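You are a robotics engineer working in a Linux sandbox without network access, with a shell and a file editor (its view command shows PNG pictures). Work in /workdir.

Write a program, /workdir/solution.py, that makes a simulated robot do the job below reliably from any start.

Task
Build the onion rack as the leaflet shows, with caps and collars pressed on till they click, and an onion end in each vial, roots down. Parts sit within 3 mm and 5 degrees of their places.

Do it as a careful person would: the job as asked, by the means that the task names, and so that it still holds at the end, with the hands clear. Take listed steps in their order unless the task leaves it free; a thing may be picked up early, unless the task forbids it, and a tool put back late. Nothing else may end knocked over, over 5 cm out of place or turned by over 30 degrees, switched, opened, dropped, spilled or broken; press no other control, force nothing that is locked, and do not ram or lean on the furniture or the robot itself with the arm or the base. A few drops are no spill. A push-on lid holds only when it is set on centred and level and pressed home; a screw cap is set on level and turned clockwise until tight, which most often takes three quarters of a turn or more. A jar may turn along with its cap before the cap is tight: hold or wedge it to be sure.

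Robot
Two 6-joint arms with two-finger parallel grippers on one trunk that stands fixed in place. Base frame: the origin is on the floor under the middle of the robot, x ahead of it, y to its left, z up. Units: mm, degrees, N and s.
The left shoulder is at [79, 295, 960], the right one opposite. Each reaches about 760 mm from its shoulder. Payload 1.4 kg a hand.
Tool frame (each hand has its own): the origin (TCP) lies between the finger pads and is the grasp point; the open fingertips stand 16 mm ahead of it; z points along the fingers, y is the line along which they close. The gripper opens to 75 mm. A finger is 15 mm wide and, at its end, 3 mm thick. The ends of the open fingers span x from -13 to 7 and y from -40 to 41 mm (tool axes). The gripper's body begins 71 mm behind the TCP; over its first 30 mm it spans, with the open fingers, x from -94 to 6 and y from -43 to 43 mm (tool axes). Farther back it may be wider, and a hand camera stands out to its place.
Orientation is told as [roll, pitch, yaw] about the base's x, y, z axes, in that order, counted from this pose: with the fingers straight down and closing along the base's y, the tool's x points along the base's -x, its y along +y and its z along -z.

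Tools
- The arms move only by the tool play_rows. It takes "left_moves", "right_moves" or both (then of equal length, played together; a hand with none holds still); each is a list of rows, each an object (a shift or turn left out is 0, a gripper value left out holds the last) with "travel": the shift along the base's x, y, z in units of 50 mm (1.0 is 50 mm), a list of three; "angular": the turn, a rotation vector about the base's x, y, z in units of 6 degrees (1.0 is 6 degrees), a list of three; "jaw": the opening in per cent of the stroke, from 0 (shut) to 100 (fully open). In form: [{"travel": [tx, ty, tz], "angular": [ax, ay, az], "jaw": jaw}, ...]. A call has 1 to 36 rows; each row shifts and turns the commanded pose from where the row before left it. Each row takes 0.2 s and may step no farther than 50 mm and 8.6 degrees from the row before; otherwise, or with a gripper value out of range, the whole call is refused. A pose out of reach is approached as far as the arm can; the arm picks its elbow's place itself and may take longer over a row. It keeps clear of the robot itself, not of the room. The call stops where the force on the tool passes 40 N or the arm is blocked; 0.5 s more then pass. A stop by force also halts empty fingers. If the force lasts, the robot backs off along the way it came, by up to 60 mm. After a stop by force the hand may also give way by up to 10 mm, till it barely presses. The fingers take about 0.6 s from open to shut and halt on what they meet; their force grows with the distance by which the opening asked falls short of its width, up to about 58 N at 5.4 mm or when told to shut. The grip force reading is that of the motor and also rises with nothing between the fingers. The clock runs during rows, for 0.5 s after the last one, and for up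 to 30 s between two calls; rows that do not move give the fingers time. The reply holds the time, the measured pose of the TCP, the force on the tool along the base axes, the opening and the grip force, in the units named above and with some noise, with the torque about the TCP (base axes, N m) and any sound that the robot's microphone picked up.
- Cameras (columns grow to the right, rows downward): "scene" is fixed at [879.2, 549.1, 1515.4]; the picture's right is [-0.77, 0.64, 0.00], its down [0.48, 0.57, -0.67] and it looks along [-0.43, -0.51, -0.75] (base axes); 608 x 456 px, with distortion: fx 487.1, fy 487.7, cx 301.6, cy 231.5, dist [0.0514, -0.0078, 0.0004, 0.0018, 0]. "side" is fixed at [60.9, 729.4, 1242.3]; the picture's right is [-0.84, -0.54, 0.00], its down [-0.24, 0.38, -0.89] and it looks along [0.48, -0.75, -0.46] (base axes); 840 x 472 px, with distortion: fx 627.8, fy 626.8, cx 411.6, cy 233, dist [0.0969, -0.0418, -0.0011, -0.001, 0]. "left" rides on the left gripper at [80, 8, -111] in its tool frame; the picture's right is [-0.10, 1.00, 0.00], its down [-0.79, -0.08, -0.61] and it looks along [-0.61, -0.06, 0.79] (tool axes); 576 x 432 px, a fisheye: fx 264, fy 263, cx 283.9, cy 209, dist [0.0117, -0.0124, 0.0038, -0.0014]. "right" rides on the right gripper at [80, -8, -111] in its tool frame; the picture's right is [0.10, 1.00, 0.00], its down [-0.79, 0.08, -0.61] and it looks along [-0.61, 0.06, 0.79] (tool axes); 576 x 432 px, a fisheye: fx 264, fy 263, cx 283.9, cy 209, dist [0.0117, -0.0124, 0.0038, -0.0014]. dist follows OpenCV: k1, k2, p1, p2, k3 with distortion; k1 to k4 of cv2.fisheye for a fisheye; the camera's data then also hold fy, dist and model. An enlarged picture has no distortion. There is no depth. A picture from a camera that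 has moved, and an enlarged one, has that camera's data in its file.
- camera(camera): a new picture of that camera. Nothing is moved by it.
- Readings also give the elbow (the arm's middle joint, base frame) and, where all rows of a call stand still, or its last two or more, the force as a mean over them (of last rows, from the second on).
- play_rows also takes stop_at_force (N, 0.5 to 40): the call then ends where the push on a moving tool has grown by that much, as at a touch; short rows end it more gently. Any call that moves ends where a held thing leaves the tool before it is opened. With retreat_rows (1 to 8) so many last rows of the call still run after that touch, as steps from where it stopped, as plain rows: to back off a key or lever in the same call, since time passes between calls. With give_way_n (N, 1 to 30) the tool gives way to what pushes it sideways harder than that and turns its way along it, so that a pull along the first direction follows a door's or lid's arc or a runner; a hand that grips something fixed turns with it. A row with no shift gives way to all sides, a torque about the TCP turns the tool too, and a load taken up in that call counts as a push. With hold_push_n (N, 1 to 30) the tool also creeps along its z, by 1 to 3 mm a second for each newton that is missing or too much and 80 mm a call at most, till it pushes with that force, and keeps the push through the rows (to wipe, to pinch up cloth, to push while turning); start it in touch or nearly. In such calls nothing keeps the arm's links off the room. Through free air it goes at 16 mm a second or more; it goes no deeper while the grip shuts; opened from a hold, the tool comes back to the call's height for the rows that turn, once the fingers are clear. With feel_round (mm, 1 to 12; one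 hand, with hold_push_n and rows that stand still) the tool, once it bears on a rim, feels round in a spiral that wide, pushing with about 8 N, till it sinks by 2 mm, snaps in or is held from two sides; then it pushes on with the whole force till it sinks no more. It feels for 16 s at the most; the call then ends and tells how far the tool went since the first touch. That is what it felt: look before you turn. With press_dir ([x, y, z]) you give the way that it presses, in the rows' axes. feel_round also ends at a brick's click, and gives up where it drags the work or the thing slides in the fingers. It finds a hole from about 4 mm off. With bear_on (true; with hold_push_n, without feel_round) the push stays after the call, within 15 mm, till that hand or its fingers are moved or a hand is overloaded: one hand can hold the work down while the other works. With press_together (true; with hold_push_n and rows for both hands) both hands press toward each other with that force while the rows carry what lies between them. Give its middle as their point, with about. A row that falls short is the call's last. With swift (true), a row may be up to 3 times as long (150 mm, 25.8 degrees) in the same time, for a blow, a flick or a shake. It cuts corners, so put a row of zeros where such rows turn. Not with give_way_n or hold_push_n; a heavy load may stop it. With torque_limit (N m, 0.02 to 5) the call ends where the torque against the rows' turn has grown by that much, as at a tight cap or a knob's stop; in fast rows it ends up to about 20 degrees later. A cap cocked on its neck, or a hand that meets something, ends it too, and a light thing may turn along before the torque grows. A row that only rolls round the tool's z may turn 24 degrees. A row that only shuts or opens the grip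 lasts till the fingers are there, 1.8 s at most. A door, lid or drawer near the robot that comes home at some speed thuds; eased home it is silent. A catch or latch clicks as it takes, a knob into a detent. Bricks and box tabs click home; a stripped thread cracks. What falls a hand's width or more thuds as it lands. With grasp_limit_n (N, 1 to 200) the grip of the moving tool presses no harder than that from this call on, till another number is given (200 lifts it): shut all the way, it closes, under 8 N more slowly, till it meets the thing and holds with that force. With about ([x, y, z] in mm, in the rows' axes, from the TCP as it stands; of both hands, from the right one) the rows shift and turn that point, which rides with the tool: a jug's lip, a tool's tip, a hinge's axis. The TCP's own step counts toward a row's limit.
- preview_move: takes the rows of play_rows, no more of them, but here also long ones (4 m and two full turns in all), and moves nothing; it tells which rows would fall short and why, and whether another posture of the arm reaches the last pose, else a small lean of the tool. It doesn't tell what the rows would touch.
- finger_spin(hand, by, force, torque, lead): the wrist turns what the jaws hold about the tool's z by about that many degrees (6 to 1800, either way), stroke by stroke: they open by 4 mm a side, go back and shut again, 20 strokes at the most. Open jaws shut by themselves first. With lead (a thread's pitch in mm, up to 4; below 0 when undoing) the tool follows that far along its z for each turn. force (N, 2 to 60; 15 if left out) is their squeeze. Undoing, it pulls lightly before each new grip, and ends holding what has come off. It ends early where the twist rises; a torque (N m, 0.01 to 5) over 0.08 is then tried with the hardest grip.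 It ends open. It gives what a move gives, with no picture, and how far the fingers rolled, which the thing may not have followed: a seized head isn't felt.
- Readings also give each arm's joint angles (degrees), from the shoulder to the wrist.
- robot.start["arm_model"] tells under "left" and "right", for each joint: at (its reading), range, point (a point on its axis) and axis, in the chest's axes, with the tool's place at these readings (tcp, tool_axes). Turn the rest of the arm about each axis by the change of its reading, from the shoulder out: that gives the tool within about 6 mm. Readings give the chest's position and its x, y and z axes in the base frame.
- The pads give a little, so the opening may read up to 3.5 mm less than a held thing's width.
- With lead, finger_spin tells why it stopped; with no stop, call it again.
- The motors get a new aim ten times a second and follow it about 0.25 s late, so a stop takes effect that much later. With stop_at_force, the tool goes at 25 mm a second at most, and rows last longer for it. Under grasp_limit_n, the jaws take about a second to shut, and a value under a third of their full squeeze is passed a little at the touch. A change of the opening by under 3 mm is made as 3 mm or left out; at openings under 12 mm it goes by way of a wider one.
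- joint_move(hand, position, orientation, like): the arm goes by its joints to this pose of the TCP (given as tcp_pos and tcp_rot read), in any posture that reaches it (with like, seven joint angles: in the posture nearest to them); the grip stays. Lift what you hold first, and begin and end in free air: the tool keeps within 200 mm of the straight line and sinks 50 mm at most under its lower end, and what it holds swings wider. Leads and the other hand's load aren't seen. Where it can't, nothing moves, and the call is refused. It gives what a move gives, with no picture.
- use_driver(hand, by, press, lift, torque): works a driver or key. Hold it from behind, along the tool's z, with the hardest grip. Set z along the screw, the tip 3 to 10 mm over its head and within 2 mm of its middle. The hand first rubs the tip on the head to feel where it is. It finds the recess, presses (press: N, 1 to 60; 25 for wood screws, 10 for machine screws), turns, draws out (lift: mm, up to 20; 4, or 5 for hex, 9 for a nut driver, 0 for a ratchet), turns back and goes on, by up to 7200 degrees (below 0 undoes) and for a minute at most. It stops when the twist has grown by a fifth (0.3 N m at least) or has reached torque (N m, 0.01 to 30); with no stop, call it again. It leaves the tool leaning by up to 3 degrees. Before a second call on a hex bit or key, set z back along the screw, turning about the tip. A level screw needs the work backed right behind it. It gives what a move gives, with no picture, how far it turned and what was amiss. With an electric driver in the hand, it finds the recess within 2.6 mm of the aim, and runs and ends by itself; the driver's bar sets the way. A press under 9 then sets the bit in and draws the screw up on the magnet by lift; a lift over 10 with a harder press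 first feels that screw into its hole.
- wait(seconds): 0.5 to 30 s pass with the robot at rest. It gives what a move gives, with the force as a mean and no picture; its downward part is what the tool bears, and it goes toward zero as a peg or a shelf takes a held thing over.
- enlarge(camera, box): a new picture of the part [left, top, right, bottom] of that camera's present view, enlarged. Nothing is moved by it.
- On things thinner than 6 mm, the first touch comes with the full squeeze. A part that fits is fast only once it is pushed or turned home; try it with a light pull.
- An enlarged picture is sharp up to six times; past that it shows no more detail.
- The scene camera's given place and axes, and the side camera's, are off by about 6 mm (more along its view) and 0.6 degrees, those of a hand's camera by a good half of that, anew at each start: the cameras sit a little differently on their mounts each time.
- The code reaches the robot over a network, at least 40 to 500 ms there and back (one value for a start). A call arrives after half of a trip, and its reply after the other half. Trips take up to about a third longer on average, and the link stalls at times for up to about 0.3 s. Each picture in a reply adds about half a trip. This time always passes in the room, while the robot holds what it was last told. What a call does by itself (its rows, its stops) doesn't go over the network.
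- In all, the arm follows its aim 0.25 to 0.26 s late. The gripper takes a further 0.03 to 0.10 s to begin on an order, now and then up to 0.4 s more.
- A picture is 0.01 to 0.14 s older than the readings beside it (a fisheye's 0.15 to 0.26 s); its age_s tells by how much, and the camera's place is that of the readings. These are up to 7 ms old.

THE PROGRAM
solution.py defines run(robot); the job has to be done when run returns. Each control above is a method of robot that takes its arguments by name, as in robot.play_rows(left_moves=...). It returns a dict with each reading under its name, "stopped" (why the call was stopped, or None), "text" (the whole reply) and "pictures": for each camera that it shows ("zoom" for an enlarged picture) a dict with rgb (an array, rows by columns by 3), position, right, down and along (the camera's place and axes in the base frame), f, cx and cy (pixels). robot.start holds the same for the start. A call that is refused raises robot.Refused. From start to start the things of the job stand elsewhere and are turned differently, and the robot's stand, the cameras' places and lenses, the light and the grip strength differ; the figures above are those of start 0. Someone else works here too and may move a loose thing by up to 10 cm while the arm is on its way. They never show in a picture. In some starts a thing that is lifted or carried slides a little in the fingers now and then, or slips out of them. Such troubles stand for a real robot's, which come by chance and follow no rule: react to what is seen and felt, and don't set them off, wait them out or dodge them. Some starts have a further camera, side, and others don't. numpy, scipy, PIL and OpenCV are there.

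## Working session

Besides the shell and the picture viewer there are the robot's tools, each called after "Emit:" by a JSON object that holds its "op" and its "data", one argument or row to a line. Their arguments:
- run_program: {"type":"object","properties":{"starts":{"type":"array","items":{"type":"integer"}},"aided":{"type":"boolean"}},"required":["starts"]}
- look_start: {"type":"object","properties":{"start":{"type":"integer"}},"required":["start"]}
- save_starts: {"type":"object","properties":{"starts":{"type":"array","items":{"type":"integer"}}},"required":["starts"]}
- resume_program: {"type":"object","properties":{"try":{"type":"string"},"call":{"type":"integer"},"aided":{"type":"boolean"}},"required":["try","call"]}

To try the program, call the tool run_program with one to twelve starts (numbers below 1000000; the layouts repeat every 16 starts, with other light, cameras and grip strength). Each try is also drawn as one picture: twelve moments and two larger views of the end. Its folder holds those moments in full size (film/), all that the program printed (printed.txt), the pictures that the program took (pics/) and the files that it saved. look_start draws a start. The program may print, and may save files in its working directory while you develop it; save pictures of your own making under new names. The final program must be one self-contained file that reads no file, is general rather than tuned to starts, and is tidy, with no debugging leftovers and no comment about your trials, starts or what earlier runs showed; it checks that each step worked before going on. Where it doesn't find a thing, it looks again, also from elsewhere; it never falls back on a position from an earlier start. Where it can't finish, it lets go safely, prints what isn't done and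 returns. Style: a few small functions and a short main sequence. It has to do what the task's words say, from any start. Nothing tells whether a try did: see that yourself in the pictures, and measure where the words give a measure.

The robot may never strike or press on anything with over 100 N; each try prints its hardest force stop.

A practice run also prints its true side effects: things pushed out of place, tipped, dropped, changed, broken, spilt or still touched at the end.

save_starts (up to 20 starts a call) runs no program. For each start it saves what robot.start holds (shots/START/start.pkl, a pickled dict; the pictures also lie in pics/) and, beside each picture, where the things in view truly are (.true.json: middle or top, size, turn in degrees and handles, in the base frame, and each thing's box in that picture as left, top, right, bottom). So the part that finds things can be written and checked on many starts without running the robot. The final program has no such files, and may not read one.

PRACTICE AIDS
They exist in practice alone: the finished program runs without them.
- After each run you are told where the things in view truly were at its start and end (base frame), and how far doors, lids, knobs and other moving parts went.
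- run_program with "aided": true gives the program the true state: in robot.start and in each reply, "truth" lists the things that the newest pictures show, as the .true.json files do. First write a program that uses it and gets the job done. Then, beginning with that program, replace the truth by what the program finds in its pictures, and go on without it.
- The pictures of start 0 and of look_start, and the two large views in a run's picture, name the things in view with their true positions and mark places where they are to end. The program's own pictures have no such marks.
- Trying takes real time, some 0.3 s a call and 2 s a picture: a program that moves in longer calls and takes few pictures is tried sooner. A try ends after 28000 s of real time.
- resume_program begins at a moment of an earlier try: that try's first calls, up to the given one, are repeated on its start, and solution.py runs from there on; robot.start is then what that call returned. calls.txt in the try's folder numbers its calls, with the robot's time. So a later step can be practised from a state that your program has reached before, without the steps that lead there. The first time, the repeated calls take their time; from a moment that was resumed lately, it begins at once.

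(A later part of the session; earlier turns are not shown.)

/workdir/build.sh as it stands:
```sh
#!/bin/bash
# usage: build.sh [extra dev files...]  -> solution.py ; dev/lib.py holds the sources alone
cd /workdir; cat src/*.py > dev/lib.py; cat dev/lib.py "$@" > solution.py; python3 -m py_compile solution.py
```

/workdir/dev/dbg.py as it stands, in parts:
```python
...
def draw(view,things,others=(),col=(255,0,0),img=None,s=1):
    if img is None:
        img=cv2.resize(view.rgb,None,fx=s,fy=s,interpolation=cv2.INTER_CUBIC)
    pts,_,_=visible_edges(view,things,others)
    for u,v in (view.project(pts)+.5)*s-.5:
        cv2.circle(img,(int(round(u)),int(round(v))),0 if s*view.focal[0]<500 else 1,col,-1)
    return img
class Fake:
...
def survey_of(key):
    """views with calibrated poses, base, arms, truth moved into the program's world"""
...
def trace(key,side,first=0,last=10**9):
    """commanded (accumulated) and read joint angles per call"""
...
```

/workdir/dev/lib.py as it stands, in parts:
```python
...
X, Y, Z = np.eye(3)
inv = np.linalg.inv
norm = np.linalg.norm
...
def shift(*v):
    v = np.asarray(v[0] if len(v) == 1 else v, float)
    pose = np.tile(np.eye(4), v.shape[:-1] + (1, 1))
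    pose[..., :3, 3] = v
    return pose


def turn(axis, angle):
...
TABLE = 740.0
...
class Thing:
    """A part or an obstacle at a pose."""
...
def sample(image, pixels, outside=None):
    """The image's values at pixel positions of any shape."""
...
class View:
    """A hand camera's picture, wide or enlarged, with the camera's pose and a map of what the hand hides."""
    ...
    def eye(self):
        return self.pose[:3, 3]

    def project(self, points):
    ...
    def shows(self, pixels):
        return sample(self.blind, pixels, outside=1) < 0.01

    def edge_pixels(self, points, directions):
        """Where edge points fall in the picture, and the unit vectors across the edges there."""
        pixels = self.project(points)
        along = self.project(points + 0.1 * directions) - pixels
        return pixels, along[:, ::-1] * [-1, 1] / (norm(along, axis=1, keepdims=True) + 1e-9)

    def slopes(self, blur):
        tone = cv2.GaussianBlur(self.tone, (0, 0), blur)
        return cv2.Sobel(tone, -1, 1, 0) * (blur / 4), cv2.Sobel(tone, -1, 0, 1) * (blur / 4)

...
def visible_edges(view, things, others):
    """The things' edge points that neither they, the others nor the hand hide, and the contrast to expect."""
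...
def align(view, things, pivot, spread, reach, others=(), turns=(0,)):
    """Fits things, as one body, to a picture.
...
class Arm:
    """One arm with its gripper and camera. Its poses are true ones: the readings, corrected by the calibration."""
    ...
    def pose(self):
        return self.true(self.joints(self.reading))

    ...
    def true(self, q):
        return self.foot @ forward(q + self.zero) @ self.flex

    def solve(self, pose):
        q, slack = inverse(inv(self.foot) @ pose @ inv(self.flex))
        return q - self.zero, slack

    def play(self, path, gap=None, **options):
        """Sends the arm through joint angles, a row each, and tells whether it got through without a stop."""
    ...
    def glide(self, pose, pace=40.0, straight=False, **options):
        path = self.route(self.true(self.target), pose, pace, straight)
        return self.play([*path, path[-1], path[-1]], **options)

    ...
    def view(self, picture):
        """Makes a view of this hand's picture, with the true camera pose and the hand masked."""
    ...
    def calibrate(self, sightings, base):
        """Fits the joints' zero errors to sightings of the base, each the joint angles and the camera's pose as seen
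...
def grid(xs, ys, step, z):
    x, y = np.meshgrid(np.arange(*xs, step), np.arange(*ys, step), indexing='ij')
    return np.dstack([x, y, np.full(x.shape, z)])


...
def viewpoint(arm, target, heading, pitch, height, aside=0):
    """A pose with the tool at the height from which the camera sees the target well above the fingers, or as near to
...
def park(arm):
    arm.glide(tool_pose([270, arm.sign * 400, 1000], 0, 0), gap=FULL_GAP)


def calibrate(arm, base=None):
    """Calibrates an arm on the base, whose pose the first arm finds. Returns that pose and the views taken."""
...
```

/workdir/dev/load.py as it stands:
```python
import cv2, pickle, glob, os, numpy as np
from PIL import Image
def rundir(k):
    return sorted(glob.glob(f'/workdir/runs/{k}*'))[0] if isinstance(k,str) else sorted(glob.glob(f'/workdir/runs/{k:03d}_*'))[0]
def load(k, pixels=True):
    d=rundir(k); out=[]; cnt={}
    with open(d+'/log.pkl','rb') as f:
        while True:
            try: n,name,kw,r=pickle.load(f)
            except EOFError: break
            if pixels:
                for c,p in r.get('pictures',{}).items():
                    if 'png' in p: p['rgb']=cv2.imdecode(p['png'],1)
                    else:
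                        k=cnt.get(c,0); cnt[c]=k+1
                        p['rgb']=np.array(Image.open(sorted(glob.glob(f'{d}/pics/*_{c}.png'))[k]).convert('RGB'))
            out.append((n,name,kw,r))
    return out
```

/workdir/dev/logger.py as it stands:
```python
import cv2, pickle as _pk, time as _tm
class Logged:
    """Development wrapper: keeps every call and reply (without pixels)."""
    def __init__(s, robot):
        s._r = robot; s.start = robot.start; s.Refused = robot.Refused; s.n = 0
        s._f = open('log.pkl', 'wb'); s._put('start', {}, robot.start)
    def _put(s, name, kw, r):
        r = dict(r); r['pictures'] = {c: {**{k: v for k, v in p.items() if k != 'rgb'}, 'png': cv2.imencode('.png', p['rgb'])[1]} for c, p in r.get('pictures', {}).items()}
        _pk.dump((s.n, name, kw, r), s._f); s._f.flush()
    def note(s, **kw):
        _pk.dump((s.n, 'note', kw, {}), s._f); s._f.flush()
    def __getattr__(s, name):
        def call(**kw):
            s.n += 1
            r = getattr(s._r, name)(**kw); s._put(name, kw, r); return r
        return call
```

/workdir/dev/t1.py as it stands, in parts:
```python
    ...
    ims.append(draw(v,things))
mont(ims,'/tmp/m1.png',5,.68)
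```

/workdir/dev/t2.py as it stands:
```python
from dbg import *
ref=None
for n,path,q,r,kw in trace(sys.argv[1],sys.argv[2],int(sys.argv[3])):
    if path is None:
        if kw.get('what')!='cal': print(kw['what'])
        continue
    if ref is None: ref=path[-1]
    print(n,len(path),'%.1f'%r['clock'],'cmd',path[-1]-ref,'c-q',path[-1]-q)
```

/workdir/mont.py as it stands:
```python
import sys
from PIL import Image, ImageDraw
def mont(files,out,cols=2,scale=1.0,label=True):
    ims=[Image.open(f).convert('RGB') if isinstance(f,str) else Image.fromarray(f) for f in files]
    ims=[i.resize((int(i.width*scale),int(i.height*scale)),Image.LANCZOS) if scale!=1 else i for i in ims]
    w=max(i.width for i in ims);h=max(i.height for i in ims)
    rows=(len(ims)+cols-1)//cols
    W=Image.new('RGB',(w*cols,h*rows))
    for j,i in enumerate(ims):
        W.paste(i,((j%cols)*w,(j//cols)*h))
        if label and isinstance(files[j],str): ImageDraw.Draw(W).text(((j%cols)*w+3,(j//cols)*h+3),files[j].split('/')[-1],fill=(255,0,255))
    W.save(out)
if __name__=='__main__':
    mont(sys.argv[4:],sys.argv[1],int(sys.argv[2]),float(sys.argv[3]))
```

```bash
cd /workdir/dev && python3 t2.py 008 left 0
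```

```text
creep
1 18 4.2 cmd [0. 0. 0. 0. 0. 0.] c-q [-0.31  0.38  0.64 -0.32 -0.03 -0.61]
2 1 5.0 cmd [0. 0. 0. 0. 0. 0.] c-q [-0.31  0.4   0.6  -0.29 -0.04 -0.61]
3 1 5.8 cmd [0. 0. 0. 0. 0. 0.] c-q [-0.31  0.4   0.6  -0.29 -0.04 -0.61]
4 1 6.5 cmd [0. 0. 0. 0. 0. 0.] c-q [-0.3   0.41  0.56 -0.26 -0.04 -0.6 ]
5 5 8.1 cmd [0. 0. 0. 0. 0. 0.] c-q [-0.28  0.41  0.53 -0.24 -0.05 -0.58]
6 15 11.7 cmd [0. 0. 0. 0. 0. 0.] c-q [-0.3   0.38  0.5  -0.18 -0.04 -0.6 ]
slow ramp
7 20 16.2 cmd [ 0. -0.  0.  0.  0.  0.] c-q [ 0.01  0.46  0.77 -0.53  0.59  0.18]
8 1 17.0 cmd [ 0. -0.  0.  0.  0.  0.] c-q [ 0.01  0.46  0.77 -0.53  0.59  0.18]
9 1 17.8 cmd [ 0. -0.  0.  0.  0.  0.] c-q [-0.    0.46  0.75 -0.51  0.6   0.17]
10 10 20.4 cmd [ 0. -0.  0.  0.  0.  0.] c-q [-0.01  0.48  0.68 -0.46  0.61  0.17]
small steps
11 1 21.1 cmd [ 0.1  0.1  0.1 -0.1  0.1  0.1] c-q [ 0.1   0.38  0.69 -0.47  0.35  0.01]
12 1 21.9 cmd [ 0.2  0.2  0.2 -0.2  0.2  0.2] c-q [ 0.19  0.46  0.8  -0.56  0.46  0.11]
13 1 22.6 cmd [ 0.3  0.3  0.3 -0.3  0.3  0.3] c-q [ 0.2   0.5   0.72 -0.61  0.5   0.13]
14 1 23.4 cmd [ 0.4  0.4  0.4 -0.4  0.4  0.4] c-q [ 0.21  0.42  0.6  -0.52  0.45  0.15]
15 1 24.2 cmd [ 0.5  0.5  0.5 -0.5  0.5  0.5] c-q [ 0.19  0.29  0.59 -0.47  0.55  0.23]
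reverse steps
16 1 24.9 cmd [ 0.25  0.25  0.25 -0.25  0.25  0.25] c-q [ 0.1   0.05  0.24 -0.04  0.33 -0.05]
17 1 25.7 cmd [ 0. -0.  0. -0. -0.  0.] c-q [-0.09 -0.18  0.01  0.17  0.15 -0.25]
18 1 26.5 cmd [-0.25 -0.25 -0.25  0.25 -0.25 -0.25] c-q [-0.16 -0.42 -0.17 -0.06 -0.05 -0.43]
19 1 27.2 cmd [-0.5 -0.5 -0.5  0.5 -0.5 -0.5] c-q [-0.21 -0.7  -0.31  0.11 -0.3  -0.34]
20 1 28.0 cmd [-0.75 -0.75 -0.75  0.75 -0.75 -0.75] c-q [-0.19 -0.9  -0.56  0.22 -0.38 -0.52]
21 1 28.8 cmd [-1. -1. -1.  1. -1. -1.] c-q [-0.16 -0.88 -0.72  0.4  -0.67 -0.36]
22 1 29.5 cmd [-1.25 -1.25 -1.25  1.25 -1.25 -1.25] c-q [-0.4  -0.68 -0.8   0.43 -0.28 -0.68]
23 1 30.3 cmd [-1.5 -1.5 -1.5  1.5 -1.5 -1.5] c-q [-0.12 -0.94 -0.45  0.01 -0.69 -0.48]
dither
24 30 36.9 cmd [ 0.2  -0.3   0.25  0.4  -0.2   0.1 ] c-q [ 0.15  0.21  0.23 -0.5  -0.08 -0.12]
25 3 38.0 cmd [ 0.2  -0.3   0.25  0.4  -0.2   0.1 ] c-q [ 0.15  0.21  0.23 -0.5  -0.08 -0.12]
dither
26 30 44.6 cmd [ 0.4 -0.6  0.5  0.8 -0.4  0.2] c-q [-0.15  0.33 -0.21 -0.23  0.01 -0.37]
27 3 45.8 cmd [ 0.4 -0.6  0.5  0.8 -0.4  0.2] c-q [-0.15  0.31 -0.19 -0.23  0.02 -0.37]
dither
28 30 52.4 cmd [ 0.6  -0.9   0.75  1.2  -0.6   0.3 ] c-q [ 0.03 -0.    0.2  -0.15 -0.08 -0.29]
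29 3 53.5 cmd [ 0.6  -0.9   0.75  1.2  -0.6   0.3 ] c-q [ 0.03 -0.    0.2  -0.15 -0.08 -0.29]
fast dither
30 18 57.7 cmd [ 0.8 -1.2  1.   1.6 -0.8  0.4] c-q [ 0.08 -0.09  0.3  -0.42 -0.26 -0.06]
31 3 58.9 cmd [ 0.8 -1.2  1.   1.6 -0.8  0.4] c-q [ 0.08 -0.08  0.32 -0.44 -0.26 -0.06]
fast dither
32 18 63.0 cmd [ 1.   -1.5   1.25  2.   -1.    0.5 ] c-q [ 0.07 -0.22  0.05 -0.09 -0.12 -0.23]
33 3 64.2 cmd [ 1.   -1.5   1.25  2.   -1.    0.5 ] c-q [ 0.07 -0.21  0.06 -0.11 -0.12 -0.23]
fast dither
34 18 68.3 cmd [ 1.2 -1.8  1.5  2.4 -1.2  0.6] c-q [ 0.09 -0.35  0.38 -0.24 -0.03 -0.12]
35 3 69.5 cmd [ 1.2 -1.8  1.5  2.4 -1.2  0.6] c-q [ 0.09 -0.35  0.38 -0.24 -0.03 -0.12]
slow ramp
36 17 73.5 cmd [ 1.4  -2.1   1.75  2.8  -1.4   0.7 ] c-q [ 0.16  0.66  0.22 -0.15  0.5   0.13]
slow ramp
37 17 77.5 cmd [ 1.6 -2.4  2.   3.2 -1.6  0.8] c-q [-0.03  0.68  0.01 -0.12  0.48  0.06]
slow ramp
38 17 81.4 cmd [ 1.8  -2.7   2.25  3.6  -1.8   0.9 ] c-q [ 0.2   0.55  0.63 -0.66  0.31  0.27]
```

```bash
cd /workdir/dev && cat > t3.py <<'EOF'
from dbg import *
ref=None
for n,path,q,r,kw in trace('008','left',0):
    if path is None: print(kw['what']); continue
    j=np.array(r['left_joint angles'])
    if ref is None: ref=q; print(j,q)
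    print(n,'q',q-ref,'j-q',j[[0,1,3,4,5,6]]-q,r['left_tcp_pos'],r['left_tcp_rot'],r['left_ft_force'])
    if n>23: break
print(r['text'])
EOF
python3 t3.py
```

```text
creep
[ 24.4  19.    0.  101.9  28.3  89.9  -0.8] [-24.42  19.07 101.93  28.3   -0.1    0.84]
1 q [0. 0. 0. 0. 0. 0.] j-q [48.82 -0.07 -0.03 -0.   90.   -1.64] [453.5, 121.6, 905.9] [0.4, -30.7, -25.4] [0.0, 1.4, 1.3]
2 q [-0.01 -0.01  0.04 -0.03  0.   -0.01] j-q [48.83  0.05  0.03  0.03 90.   -1.63] [453.4, 121.6, 905.8] [0.4, -30.7, -25.4] [-0.1, 0.5, 1.4]
3 q [-0.01 -0.01  0.04 -0.03  0.   -0.01] j-q [48.83  0.05  0.03  0.03 90.   -1.63] [453.4, 121.6, 905.8] [0.4, -30.7, -25.4] [0.5, 0.6, 1.5]
4 q [-0.01 -0.02  0.08 -0.06  0.01 -0.01] j-q [48.84  0.06 -0.01  0.05 89.99 -1.63] [453.3, 121.6, 905.7] [0.4, -30.7, -25.4] [0.4, 1.3, 1.6]
5 q [-0.03 -0.03  0.11 -0.08  0.02 -0.03] j-q [48.86  0.06 -0.04  0.08 89.98 -1.61] [453.2, 121.5, 905.6] [0.4, -30.7, -25.4] [0.7, 1.0, 0.9]
6 q [-0.01  0.    0.14 -0.14  0.01 -0.01] j-q [48.94  0.03 -0.07  0.04 89.99 -1.63] [453.3, 121.6, 905.3] [0.4, -30.7, -25.4] [-0.7, 0.5, 1.1]
slow ramp
7 q [-0.32 -0.07 -0.14  0.21 -0.63 -0.79] j-q [49.55  0.01  0.   -0.01 90.03 -0.05] [451.4, 117.2, 906.9] [-0.7, -30.7, -24.8] [-0.1, -0.1, 2.0]
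8 q [-0.32 -0.07 -0.14  0.21 -0.63 -0.79] j-q [49.55  0.01  0.   -0.01 90.03 -0.05] [451.4, 117.2, 906.9] [-0.7, -30.7, -24.8] [-0.8, 0.9, 2.2]
9 q [-0.31 -0.08 -0.11  0.19 -0.64 -0.78] j-q [49.53  0.01 -0.02  0.01 90.03 -0.06] [451.4, 117.3, 906.8] [-0.7, -30.7, -24.8] [-0.2, 0.2, 0.9]
10 q [-0.3  -0.09 -0.04  0.14 -0.64 -0.78] j-q [49.53  0.03 -0.09  0.06 90.04 -0.06] [451.3, 117.4, 906.6] [-0.7, -30.7, -24.8] [-0.8, -0.3, 2.5]
small steps
11 q [-0.31  0.1   0.05  0.05 -0.29 -0.52] j-q [49.53  0.03 -0.18  0.15 90.09 -0.62] [451.5, 118.6, 904.8] [-0.2, -30.5, -25.1] [-2.3, 0.1, 1.8]
12 q [-0.3   0.13  0.04  0.04 -0.29 -0.52] j-q [49.53  0.01 -0.07  0.06 89.99 -0.62] [451.6, 118.6, 904.7] [-0.2, -30.5, -25.1] [-0.3, -0.5, 1.8]
13 q [-0.21  0.19  0.22 -0.01 -0.24 -0.44] j-q [49.23 -0.05 -0.05  0.   89.94 -0.8 ] [451.2, 119.8, 903.3] [-0.1, -30.3, -25.1] [0.4, -1.6, 2.4]
14 q [-0.12  0.37  0.43 -0.2  -0.08 -0.36] j-q [49.14 -0.03  0.04 -0.   89.98 -0.98] [451.2, 121.1, 901.1] [0.1, -30.1, -25.1] [-3.5, 1.0, 0.4]
15 q [-0.    0.6   0.55 -0.35 -0.09 -0.34] j-q [48.83  0.04 -0.08  0.15 89.99 -1.  ] [451.3, 122.0, 899.0] [0.1, -29.9, -25.0] [1.5, -0.9, 2.0]
reverse steps
16 q [-0.16  0.59  0.65 -0.53 -0.11 -0.31] j-q [49.18 -0.05 -0.08  0.13 90.01 -1.03] [451.0, 120.8, 898.8] [0.1, -30.0, -25.2] [3.0, -0.4, 0.5]
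17 q [-0.22  0.57  0.63 -0.49 -0.18 -0.36] j-q [49.34 -0.03 -0.06  0.09 90.08 -0.88] [450.7, 120.2, 899.0] [0.0, -30.0, -25.2] [0.2, 0.7, -0.6]
18 q [-0.4   0.55  0.56 -0.01 -0.24 -0.43] j-q [49.73 -0.02  0.01  0.01 90.03 -0.71] [448.6, 119.4, 898.8] [-0.1, -29.6, -25.3] [3.2, -0.7, 0.3]
19 q [-0.6   0.58  0.45  0.07 -0.24 -0.77] j-q [50.12 -0.05  0.02  0.03 90.04 -0.17] [448.1, 117.7, 899.1] [-0.3, -29.6, -25.1] [2.8, -0.4, -0.4]
20 q [-0.88  0.54  0.45  0.21 -0.4  -0.84] j-q [50.6  -0.    0.02  0.09 90.   -0.  ] [446.5, 115.6, 899.2] [-0.5, -29.5, -25.3] [0.1, 0.4, -2.0]
21 q [-1.15  0.27  0.35  0.28 -0.36 -1.25] j-q [51.18  0.07 -0.09  0.12 90.06  0.81] [446.0, 113.3, 901.6] [-0.7, -29.8, -25.1] [-0.1, 1.1, -3.1]
22 q [-1.17 -0.19  0.18  0.5  -1.01 -1.18] j-q [51.19  0.02 -0.01  0.1  90.    0.74] [445.6, 111.4, 905.5] [-1.3, -30.2, -25.2] [-0.1, 1.4, -3.0]
23 q [-1.69 -0.18 -0.41  1.17 -0.84 -1.63] j-q [52.21  0.01 -0.02  0.13 89.94  1.49] [444.3, 107.8, 907.8] [-1.4, -30.1, -25.2] [-4.1, 2.7, -3.3]
dither
24 q [-0.26 -0.13  0.65  0.58 -0.16 -0.39] j-q [49.38 -0.04 -0.09  0.02 89.95 -0.95] [447.2, 121.5, 902.3] [0.0, -29.6, -25.2] [-0.1, -0.9, 0.3]
clock: 36.9
left_tcp_pos: [447.2, 121.5, 902.3]
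left_tcp_rot: [0.0, -29.6, -25.2]
left_ft_force: [-0.1, -0.9, 0.3]
left_torque: [0.02, 0.02, 0.03]
left_finger_gap: 75.1
left_grip_force: 0.1
left_joint angles: [24.7, 18.9, 0.0, 102.5, 28.9, 89.7, -0.5]
left_elbow: [156.0, 256.0, 1210.1]
right_tcp_pos: [256.6, -472.3, 961.8]
right_tcp_rot: [-0.8, 0.2, -0.2]
right_ft_force: [-0.1, -0.3, 0.3]
right_torque: [-0.01, 0.01, -0.02]
right_finger_gap: 75.1
right_grip_force: 0.1
right_joint angles: [-35.3, 5.1, 0.0, 103.4, 71.2, 90.7, -35.0]
right_elbow: [95.9, -325.1, 1222.9]
left joints allow a turn about the tool's z of: [120.0, -120.0]
chest position: [-0.0, -0.1, 960.2]
chest axes: [[1.0, 0.0, 0.0], [0.0, 1.0, 0.0], [0.0, 0.0, 1.0]]
```

```bash
cd /workdir && cat > dev/exp6.py <<'EOF'


def run(robot):
    robot=Logged(robot)
    a=Arm(robot,'left'); park(Arm(robot,'right'))
    base,_=calibrate(a)
    robot.note(what='cal',side=a.side,zero=a.zero,flex=a.flex,mount=a.mount,foot=a.foot,base=base)
    P=viewpoint(a,base[:3,3]+[0,40,28],-20,20,860); g=a.solve(P)[0]
    way=np.array([1,1,1,-1,1,1.])
    a.glide(P); a.play([g-way*2.5]*4+[g-way*s for s in np.linspace(2.5,1,6)])
    box=[124,0,444,320]
    for s in list(np.arange(-1,.6,.15))+list(np.arange(.25,-2.3,-.25)):
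        a.play([g+way*s]*2); robot.enlarge(camera='left',box=box)
    robot.note(what='tiny')
    for k in range(6):
        a.play([g+way*(s-.002*k)]*2); robot.enlarge(camera='left',box=box)
EOF
./build.sh dev/logger.py dev/exp6.py
```

```text
(no output)
```

Emit:
{"op": "run_program", "data": {
  "starts": [22],
  "aided": true
}}

```text
start 22: the program ran to its end; ended at 82 s after 79 calls; force stops 0; side effects: none; picture: runs/009_start22/film.png
truly, at the start (base frame, mm): slate base middle [451.0, -42.0, 754.0], turned -83.0 degrees; square post middle [529.0, 159.0, 780.0], turned 46.0 degrees; square post middle [345.0, 71.0, 780.0], turned -121.0 degrees; vial rail middle [577.0, -88.0, 758.0], turned -96.0 degrees; growing vial middle [278.0, 288.0, 784.0], turned -142.0 degrees; green onion end middle [497.0, -314.0, 759.0], turned -84.0 degrees; growing vial middle [325.0, 212.0, 784.0], turned -78.0 degrees; green onion end middle [502.0, -354.0, 759.0], turned -84.0 degrees; growing vial middle [456.0, 304.0, 784.0], turned -88.0 degrees; green onion end middle [506.0, -394.0, 759.0], turned -84.0 degrees; growing vial middle [303.0, 133.0, 784.0], turned -45.0 degrees; green onion end middle [511.0, -433.0, 759.0], turned -84.0 degrees; post cap middle [453.0, 228.0, 749.0], turned -61.0 degrees; post cap middle [544.0, 226.0, 749.0], turned -143.0 degrees; vial collar middle [402.0, -246.0, 749.0], turned 5.0 degrees; vial collar middle [348.0, -58.0, 749.0], turned 44.0 degrees
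truly, at the end (base frame, mm): slate base middle [451.0, -42.0, 754.0], turned -83.0 degrees; square post middle [529.0, 159.0, 780.0], turned 46.0 degrees; square post middle [345.0, 71.0, 780.0], turned -121.0 degrees; vial rail middle [577.0, -88.0, 758.0], turned -96.0 degrees; growing vial middle [278.0, 288.0, 784.0], turned -142.0 degrees; green onion end middle [497.0, -314.0, 759.0], turned -84.0 degrees; growing vial middle [325.0, 212.0, 784.0], turned -78.0 degrees; green onion end middle [502.0, -354.0, 759.0], turned -84.0 degrees; growing vial middle [456.0, 304.0, 784.0], turned -88.0 degrees; green onion end middle [506.0, -394.0, 759.0], turned -84.0 degrees; growing vial middle [303.0, 133.0, 784.0], turned -45.0 degrees; green onion end middle [511.0, -433.0, 759.0], turned -84.0 degrees; post cap middle [453.0, 228.0, 749.0], turned -61.0 degrees; post cap middle [544.0, 226.0, 749.0], turned -143.0 degrees; vial collar middle [402.0, -246.0, 749.0], turned 5.0 degrees; vial collar middle [348.0, -58.0, 749.0], turned 44.0 degrees
```

```bash
cd /workdir/dev && cat > t3.py <<'EOF'
from dbg import *
key='009'
L=load(key); a=Arm(Fake(L[0][3]),'left'); T={n:(path[-1],q) for n,path,q,r,kw in trace(key,'left') if path is not None}
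go=False; ref=None
for n,name,kw,r in L:
    if name=='note':
        print(kw['what'])
        if kw['what']=='cal': a.zero,a.flex,a.mount,a.foot=kw['zero'],kw['flex'],kw['mount'],kw['foot']; base=kw['base']; go=True
    if go and name=='enlarge':
        v=a.view(r['pictures']['zoom']); th=Thing('base',base)
        for reach in(10,3,2):
            mv,sh=align(v,[th],shift(th.middle),[6,6,6,2,2,2],reach); th.pose=mv@th.pose
        tool=base@inv(th.pose)@v.pose@inv(a.mount); qt=a.solve(tool)[0]; c,q=T[n-1]
        if ref is None: ref=c.copy(),q-qt
        print(n,'%.2f'%sh,'c %.2f'%(c-ref[0])[0],'c-read',c-q,'c-true',c-qt-ref[1],'true-read xyz',(tool-a.true(q))[:3,3])
EOF
python3 t3.py
```

```text
cal
25 0.99 c 0.00 c-read [ 0.12 -0.21  0.39 -0.07  0.67  0.32] c-true [ 0.12 -0.21  0.39 -0.07  0.67  0.32] true-read xyz [-1.51 -0.89 -0.81]
27 0.99 c 0.15 c-read [ 0.22 -0.01  0.05  0.    0.45  0.53] c-true [ 0.24 -0.07  0.23 -0.01  0.45  0.47] true-read xyz [-1.03 -1.46 -0.42]
29 1.00 c 0.30 c-read [ 0.12  0.06  0.39 -0.28  0.56  0.55] c-true [ 0.1   0.1   0.34 -0.22  0.58  0.5 ] true-read xyz [-1.4  -0.86 -0.7 ]
31 0.99 c 0.45 c-read [ 0.19  0.25  0.42 -0.36  0.35  0.52] c-true [ 0.17  0.25  0.46 -0.35  0.37  0.55] true-read xyz [-1.25 -0.98 -0.62]
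33 0.99 c 0.60 c-read [ 0.11  0.38  0.57 -0.46  0.58  0.45] c-true [ 0.13  0.37  0.66 -0.55  0.53  0.54] true-read xyz [-1.48 -1.04 -0.44]
35 0.99 c 0.75 c-read [ 0.15  0.44  0.69 -0.41  0.32  0.49] c-true [ 0.12  0.49  0.68 -0.39  0.32  0.51] true-read xyz [-1.24 -0.78 -0.44]
37 0.99 c 0.90 c-read [ 0.15  0.65  0.33 -0.12  0.43  0.5 ] c-true [ 0.14  0.63  0.48 -0.26  0.48  0.48] true-read xyz [-1.46 -1.06 -0.31]
39 0.99 c 1.05 c-read [ 0.28  0.66  0.26 -0.11  0.26  0.56] c-true [ 0.28  0.6   0.4  -0.21  0.28  0.62] true-read xyz [-1.39 -1.11 -0.64]
41 1.00 c 1.20 c-read [ 0.21  0.74  0.22 -0.02  0.38  0.5 ] c-true [ 0.16  0.73  0.4  -0.18  0.43  0.51] true-read xyz [-1.15 -0.86 -0.11]
43 0.99 c 1.35 c-read [ 0.24  0.62  0.31 -0.03  0.21  0.55] c-true [ 0.21  0.66  0.36 -0.07  0.27  0.53] true-read xyz [-1.33 -0.91 -0.34]
45 0.99 c 1.50 c-read [0.25 0.77 0.06 0.03 0.39 0.5 ] c-true [0.24 0.78 0.12 0.01 0.42 0.57] true-read xyz [-1.26 -1.14 -0.4 ]
47 0.99 c 1.25 c-read [ 0.19  0.57 -0.26  0.37  0.09  0.33] c-true [-0.01  0.54 -0.16  0.29  0.17  0.31] true-read xyz [-0.47  0.21 -0.64]
49 0.99 c 1.00 c-read [-0.03  0.24 -0.35  0.39 -0.02  0.12] c-true [-0.26  0.31 -0.44  0.45 -0.09  0.06] true-read xyz [-0.15  0.82 -0.61]
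51 1.00 c 0.75 c-read [-0.19  0.07 -0.65  0.53 -0.14 -0.14] c-true [-0.5   0.04 -0.57  0.5  -0.23 -0.19] true-read xyz [ 0.5   1.24 -0.69]
53 1.00 c 0.50 c-read [-0.16 -0.18 -0.1   0.09 -0.38 -0.23] c-true [-0.49 -0.23  0.03 -0.01 -0.47 -0.26] true-read xyz [ 0.57  1.4  -0.63]
55 0.99 c 0.25 c-read [-0.24 -0.4  -0.38  0.24 -0.24 -0.3 ] c-true [-0.55 -0.46 -0.25  0.18 -0.36 -0.4 ] true-read xyz [ 0.67  1.31 -0.66]
57 0.99 c 0.00 c-read [-0.26 -0.66 -0.15  0.04 -0.44 -0.43] c-true [-0.54 -0.72 -0.09 -0.   -0.59 -0.48] true-read xyz [ 0.36  1.34 -1.02]
59 0.99 c -0.25 c-read [-0.24 -0.85 -0.48  0.38 -0.48 -0.43] c-true [-0.59 -0.96 -0.33  0.28 -0.56 -0.55] true-read xyz [ 0.69  1.55 -1.01]
61 0.99 c -0.50 c-read [-0.27 -1.09 -0.72  0.51 -0.36 -0.47] c-true [-0.57 -1.23 -0.53  0.35 -0.54 -0.54] true-read xyz [ 0.53  1.47 -1.06]
63 1.00 c -0.75 c-read [-0.25 -1.17 -0.7   0.58 -0.47 -0.48] c-true [-0.56 -1.29 -0.64  0.54 -0.61 -0.6 ] true-read xyz [ 0.49  1.59 -1.47]
65 0.98 c -1.00 c-read [-0.28 -1.13 -0.91  0.79 -0.46 -0.55] c-true [-0.57 -1.18 -0.91  0.8  -0.66 -0.67] true-read xyz [ 0.49  1.55 -1.28]
67 0.99 c -1.25 c-read [-0.3  -1.03 -0.99  0.79 -0.56 -0.61] c-true [-0.62 -1.05 -1.07  0.87 -0.69 -0.74] true-read xyz [ 0.54  1.59 -1.33]
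tiny
69 0.98 c -1.25 c-read [-0.32 -0.91 -1.19  1.   -0.49 -0.64] c-true [-0.62 -1.08 -0.97  0.8  -0.67 -0.73] true-read xyz [ 0.6   1.54 -1.21]
71 0.99 c -1.25 c-read [-0.31 -0.92 -1.13  0.95 -0.49 -0.63] c-true [-0.61 -1.06 -0.98  0.83 -0.69 -0.73] true-read xyz [ 0.59  1.5  -1.25]
73 0.98 c -1.25 c-read [-0.31 -0.95 -1.04  0.88 -0.5  -0.63] c-true [-0.6  -1.01 -1.04  0.89 -0.7  -0.73] true-read xyz [ 0.47  1.51 -1.28]
75 0.98 c -1.26 c-read [-0.3  -0.99 -0.89  0.77 -0.5  -0.62] c-true [-0.59 -1.01 -1.01  0.87 -0.69 -0.73] true-read xyz [ 0.4   1.59 -1.49]
77 0.99 c -1.26 c-read [-0.28 -0.91 -1.03  0.92 -0.54 -0.62] c-true [-0.58 -1.   -0.98  0.86 -0.71 -0.72] true-read xyz [ 0.4   1.55 -1.41]
79 0.99 c -1.26 c-read [-0.27 -0.94 -0.94  0.85 -0.55 -0.6 ] c-true [-0.58 -1.   -0.96  0.86 -0.7  -0.73] true-read xyz [ 0.43  1.63 -1.46]
```

```bash
cd /workdir
cd dev && cat > t4.py <<'EOF'
from dbg import *
ims=[]
for k in sys.argv[1:]:
    views,base,arms,things=survey_of(k)
    G=grid((150,950),(-700,600),1.6,TABLE); st=[]
    for v in views:
        px=v.project(G); c=sample(v.rgb.astype(np.float32),px); c[~v.shows(px)]=np.nan
        c[norm(G-v.eye,axis=2)>650]=np.nan; st.append(c)
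    import warnings; warnings.simplefilter('ignore')
    m=np.nan_to_num(np.nanmedian(st,axis=0)).astype(np.uint8)[::-1,::-1].copy()
    for x in range(200,950,100): cv2.line(m,(0,int((950-x)/1.6)),(8,int((950-x)/1.6)),(255,0,0)); cv2.putText(m,str(x),(10,int((950-x)/1.6)+4),0,.35,(255,0,0))
    for y in range(-600,600,100): cv2.putText(m,str(y),(int((600-y)/1.6)-10,495),0,.35,(255,0,0)); cv2.line(m,(int((600-y)/1.6),478),(int((600-y)/1.6),485),(255,0,0))
    ims.append(m)
mont(ims,'/tmp/m1.png',2,1)
EOF
python3 t4.py 007_start16 007_start17 007_start20 007_start21 007_start22 007_start23
```

```text
(no output)
```

View /tmp/m1.png

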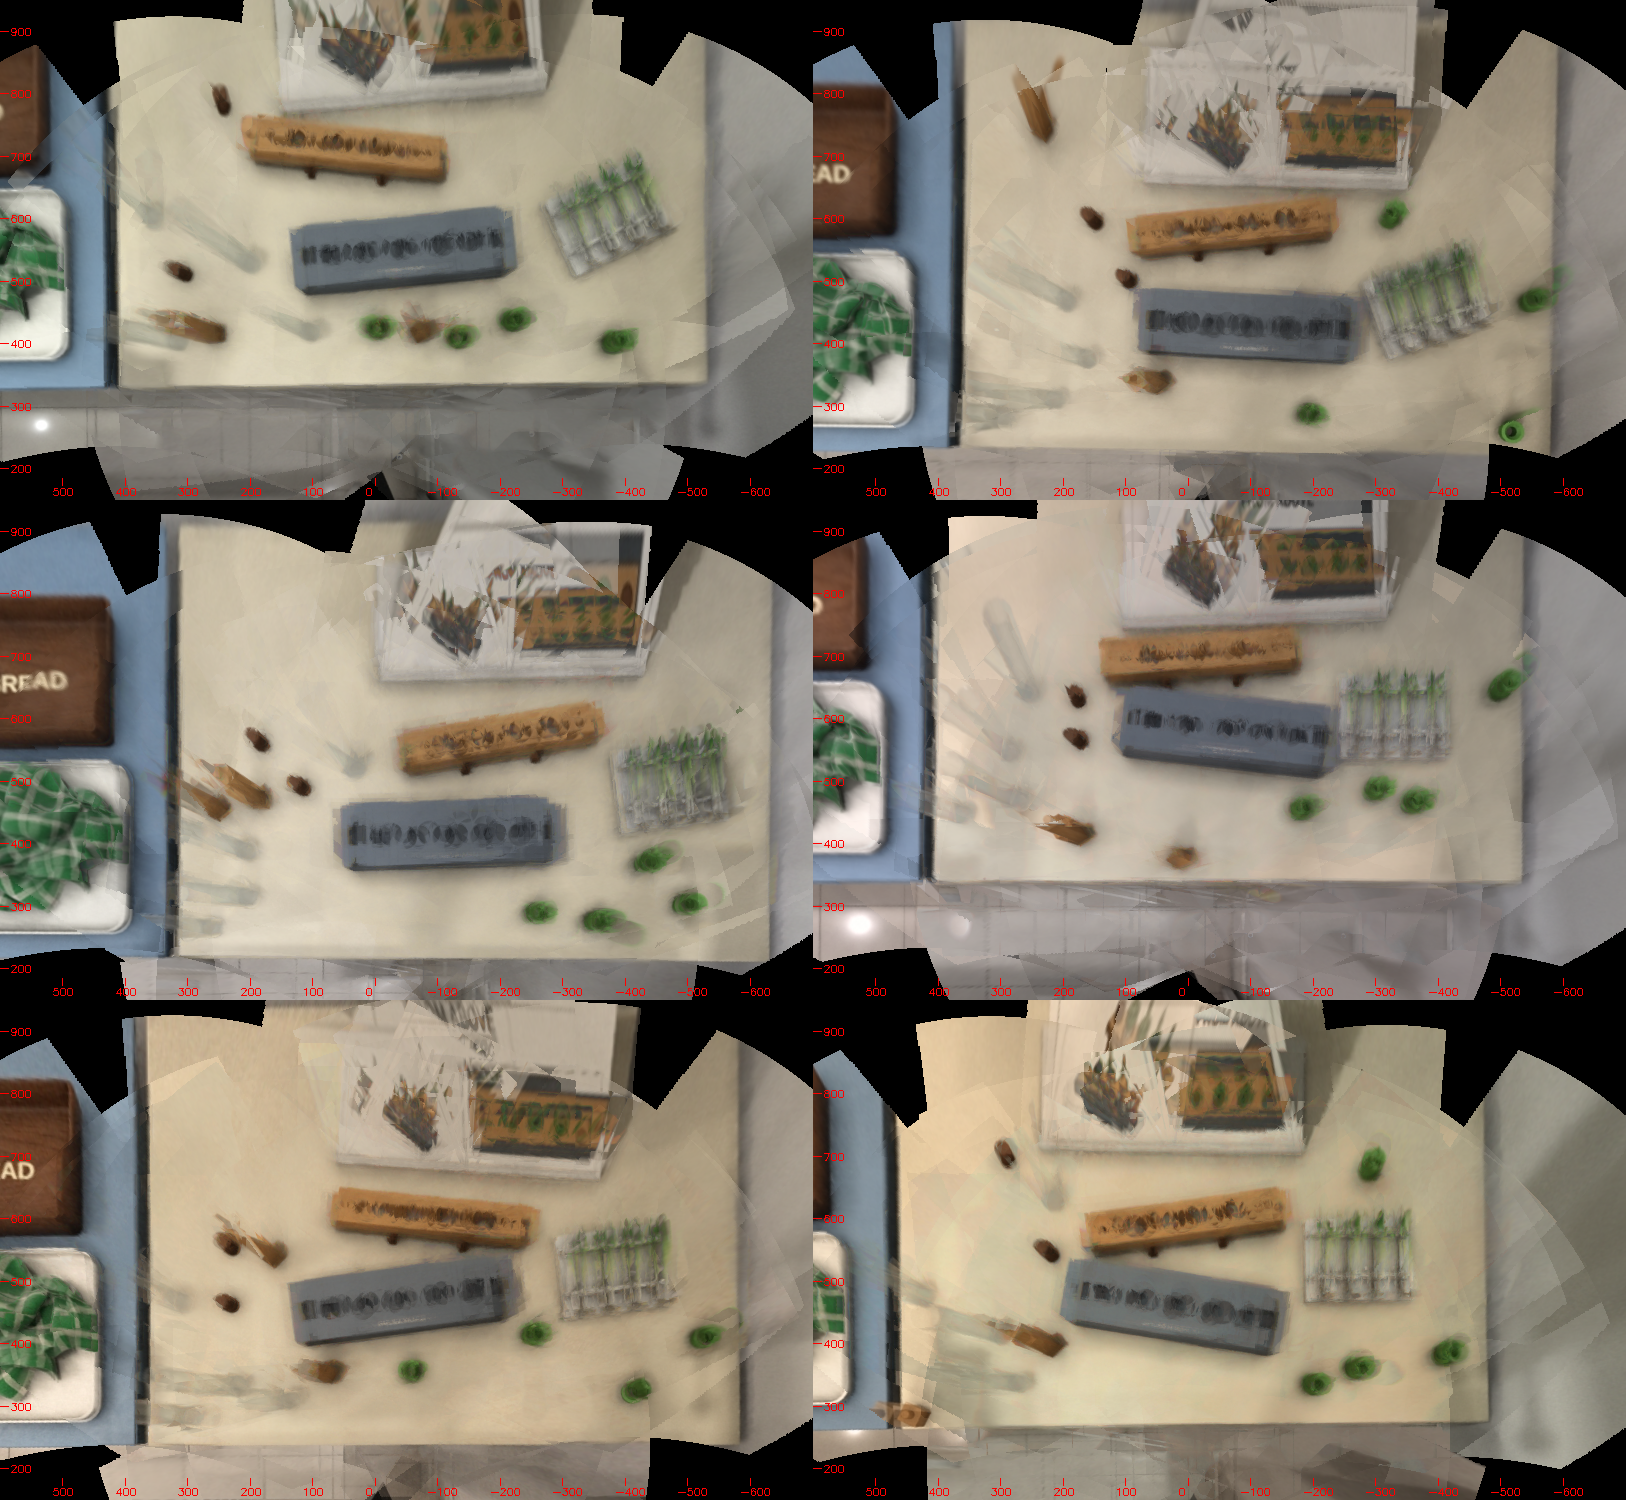

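```bash
cd /workdir/dev && cat > t5.py <<'EOF'
from dbg import *
def score(views,things,blur=1.0):
    s=n=0
    for v in views:
        pts,d,_=visible_edges(v,things,())
        if len(pts)<10: continue
        px,ac=v.edge_pixels(pts,d)
        if not hasattr(v,'sl') or v.sl[0]!=blur: v.sl=(blur,v.slopes(blur))
        du,dv=(sample(x,px) for x in v.sl[1])
        c=norm(du*ac[:,:1]+dv*ac[:,1:],axis=1)-norm(dv*ac[:,:1]-du*ac[:,1:],axis=1)
        s+=np.clip(c/.8,-1,1).sum(); n+=len(c)
    return s/n
if __name__=='__main__':
  from scipy.optimize import minimize
  views,base,arms,things=survey_of('007_start22')
  def mk(x): return [Thing('leaflet',shift(x[0],x[1],740)@turn('z',x[2])@turn('y',x[3]),[(1,x[4],0,0,x[5])])]
  best=max((score(views,mk([675,-150,-3,l,210,h]),3),l,h) for l in range(20,60,4) for h in(280,297,320,340,360,380)); print(best)
  x=np.array([675,-150,-3,best[1],210,best[2]],float)
  for b in(3,1.2):
    r=minimize(lambda z:-score(views,mk(x+z*[4,4,1,1,4,4]),b),np.zeros(6),method='Nelder-Mead',options=dict(initial_simplex=np.r_[np.zeros((1,6)),np.eye(6)*1.5],maxfev=250)); x=x+r.x*[4,4,1,1,4,4]; print(x,r.fun)
  mont([draw(v,mk(x)) for v in [views[i] for i in (0,4,6,11,13,16)]],'/tmp/m1.png',3,1)
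EOF
python3 t5.py
```

```text
(np.float64(0.7199359414820811), 28, 297)
[ 680.68 -150.32   -3.22   27.29  212.93  292.25] -0.7711128085496948
[ 675.78 -149.23   -3.42   27.78  212.23  297.43] -0.7804459604477327
```

View /tmp/m1.png

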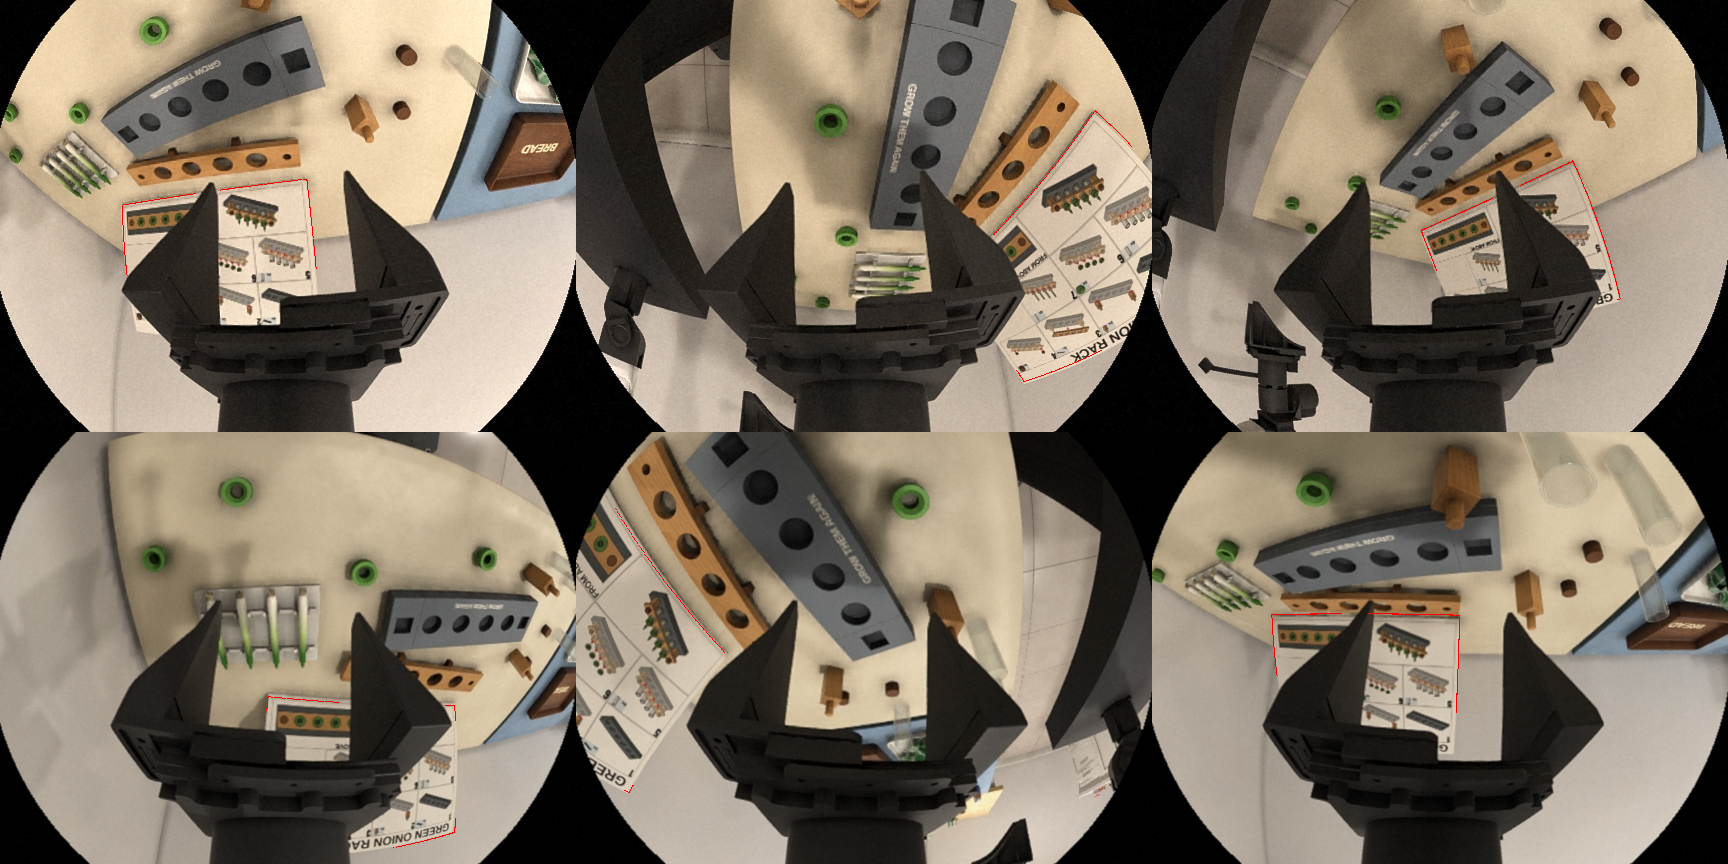

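```bash
cd /workdir/dev && cat > t6.py <<'EOF'
from dbg import *
from t5 import score
views,base,arms,things=survey_of('007_start22')
res=[]
for x in range(90,220,5):
    for z in range(820,960,5):
        s=n=0
        for v in views:
            P=np.c_[np.full(40,x),np.linspace(-200,200,40),np.full(40,z)]
            px,ac=v.edge_pixels(P,np.tile([0,1.,0],(40,1))); ok=v.shows(px)
            if ok.sum()<3: continue
            ac*=np.sign(((v.project(P+[1,0,0])-px)*ac).sum(1))[:,None]
            a=sample(v.tone,px+3*ac).mean(1); b=sample(v.tone,px-3*ac).mean(1)
            s+=((a>8.5)&(b<7.5))[ok].sum()
        res.append((s,x,z))
print(sorted(res)[::-1][:10])
EOF
python3 t6.py
cat > t7.py <<'EOF'
from dbg import *
L=load('005'); st=L[0][3]; a=Arm(Fake(st),'left'); Z={}
for n,name,kw,r in L:
    if name=='enlarge': Z[n]=View(r['pictures']['zoom'])
print(Z.keys())
def fit(n,kind,c,yaw,solids):
    v=Z[n]; th=Thing(kind,shift(*c,740)@turn('z',yaw),solids)
    for reach in(15,4,1.5): mv,sh=align(v,[th],shift(th.middle),[8,8,8,1.5,1.5,6],reach); th.pose=mv@th.pose
    return sh,th
for n in(26,33):
    print(n,[(s,t,round(fit(n,'post',(412,254),-178,[(13,13,0,0,s),(0,0,6,s,t)])[0],2)) for s in(55,56,57,58,59,60) for t in(78,)])
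for n in(29,44):
    print(n,[(s,r,round(fit(n,'collar',(419,-3),0,[(0,0,r,0,s),(0,0,17,s,19)])[0],2)) for s in(7,8,9) for r in(12,13,14)])
ims=[draw(Z[n],[fit(n,k,c,y,None)[1]]) for n,k,c,y in((26,'post',(412,254),-178),(33,'post',(412,254),-178),(29,'collar',(419,-3),0),(44,'collar',(419,-3),0),(37,'vial',(523,196),0),(40,'cap',(508,300),0))]
mont(ims,'/tmp/m1.png',3,.8)
print([t for t in st['truth'] if t['name'] in('vial collar','green onion end','post cap','square post')][:5])
EOF
python3 t7.py
```

```text
[(np.int64(52), 215, 825), (np.int64(50), 190, 855), (np.int64(49), 210, 820), (np.int64(48), 190, 860), (np.int64(48), 185, 840), (np.int64(48), 185, 835), (np.int64(47), 200, 890), (np.int64(47), 195, 870), (np.int64(47), 185, 845), (np.int64(47), 180, 820)]
dict_keys([2, 4, 6, 8, 11, 13, 15, 17, 19, 21, 22, 23, 24, 25, 26, 29, 32, 35, 38, 41])
26 [(55, 78, 0.0), (56, 78, 0.0), (57, 78, 0.0), (58, 78, 0.0), (59, 78, 0.0), (60, 78, 0.0)]Traceback (most recent call last):
  File "/workdir/dev/t7.py", line 11, in <module>
    print(n,[(s,t,round(fit(n,'post',(412,254),-178,[(13,13,0,0,s),(0,0,6,s,t)])[0],2)) for s in(55,56,57,58,59,60) for t in(78,)])
                        ~~~^^^^^^^^^^^^^^^^^^^^^^^^^^^^^^^^^^^^^^^^^^^^^^^^^^^^^
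  File "/workdir/dev/t7.py", line 7, in fit
    v=Z[n]; th=Thing(kind,shift(*c,740)@turn('z',yaw),solids)
      ~^^^
KeyError: 33
```

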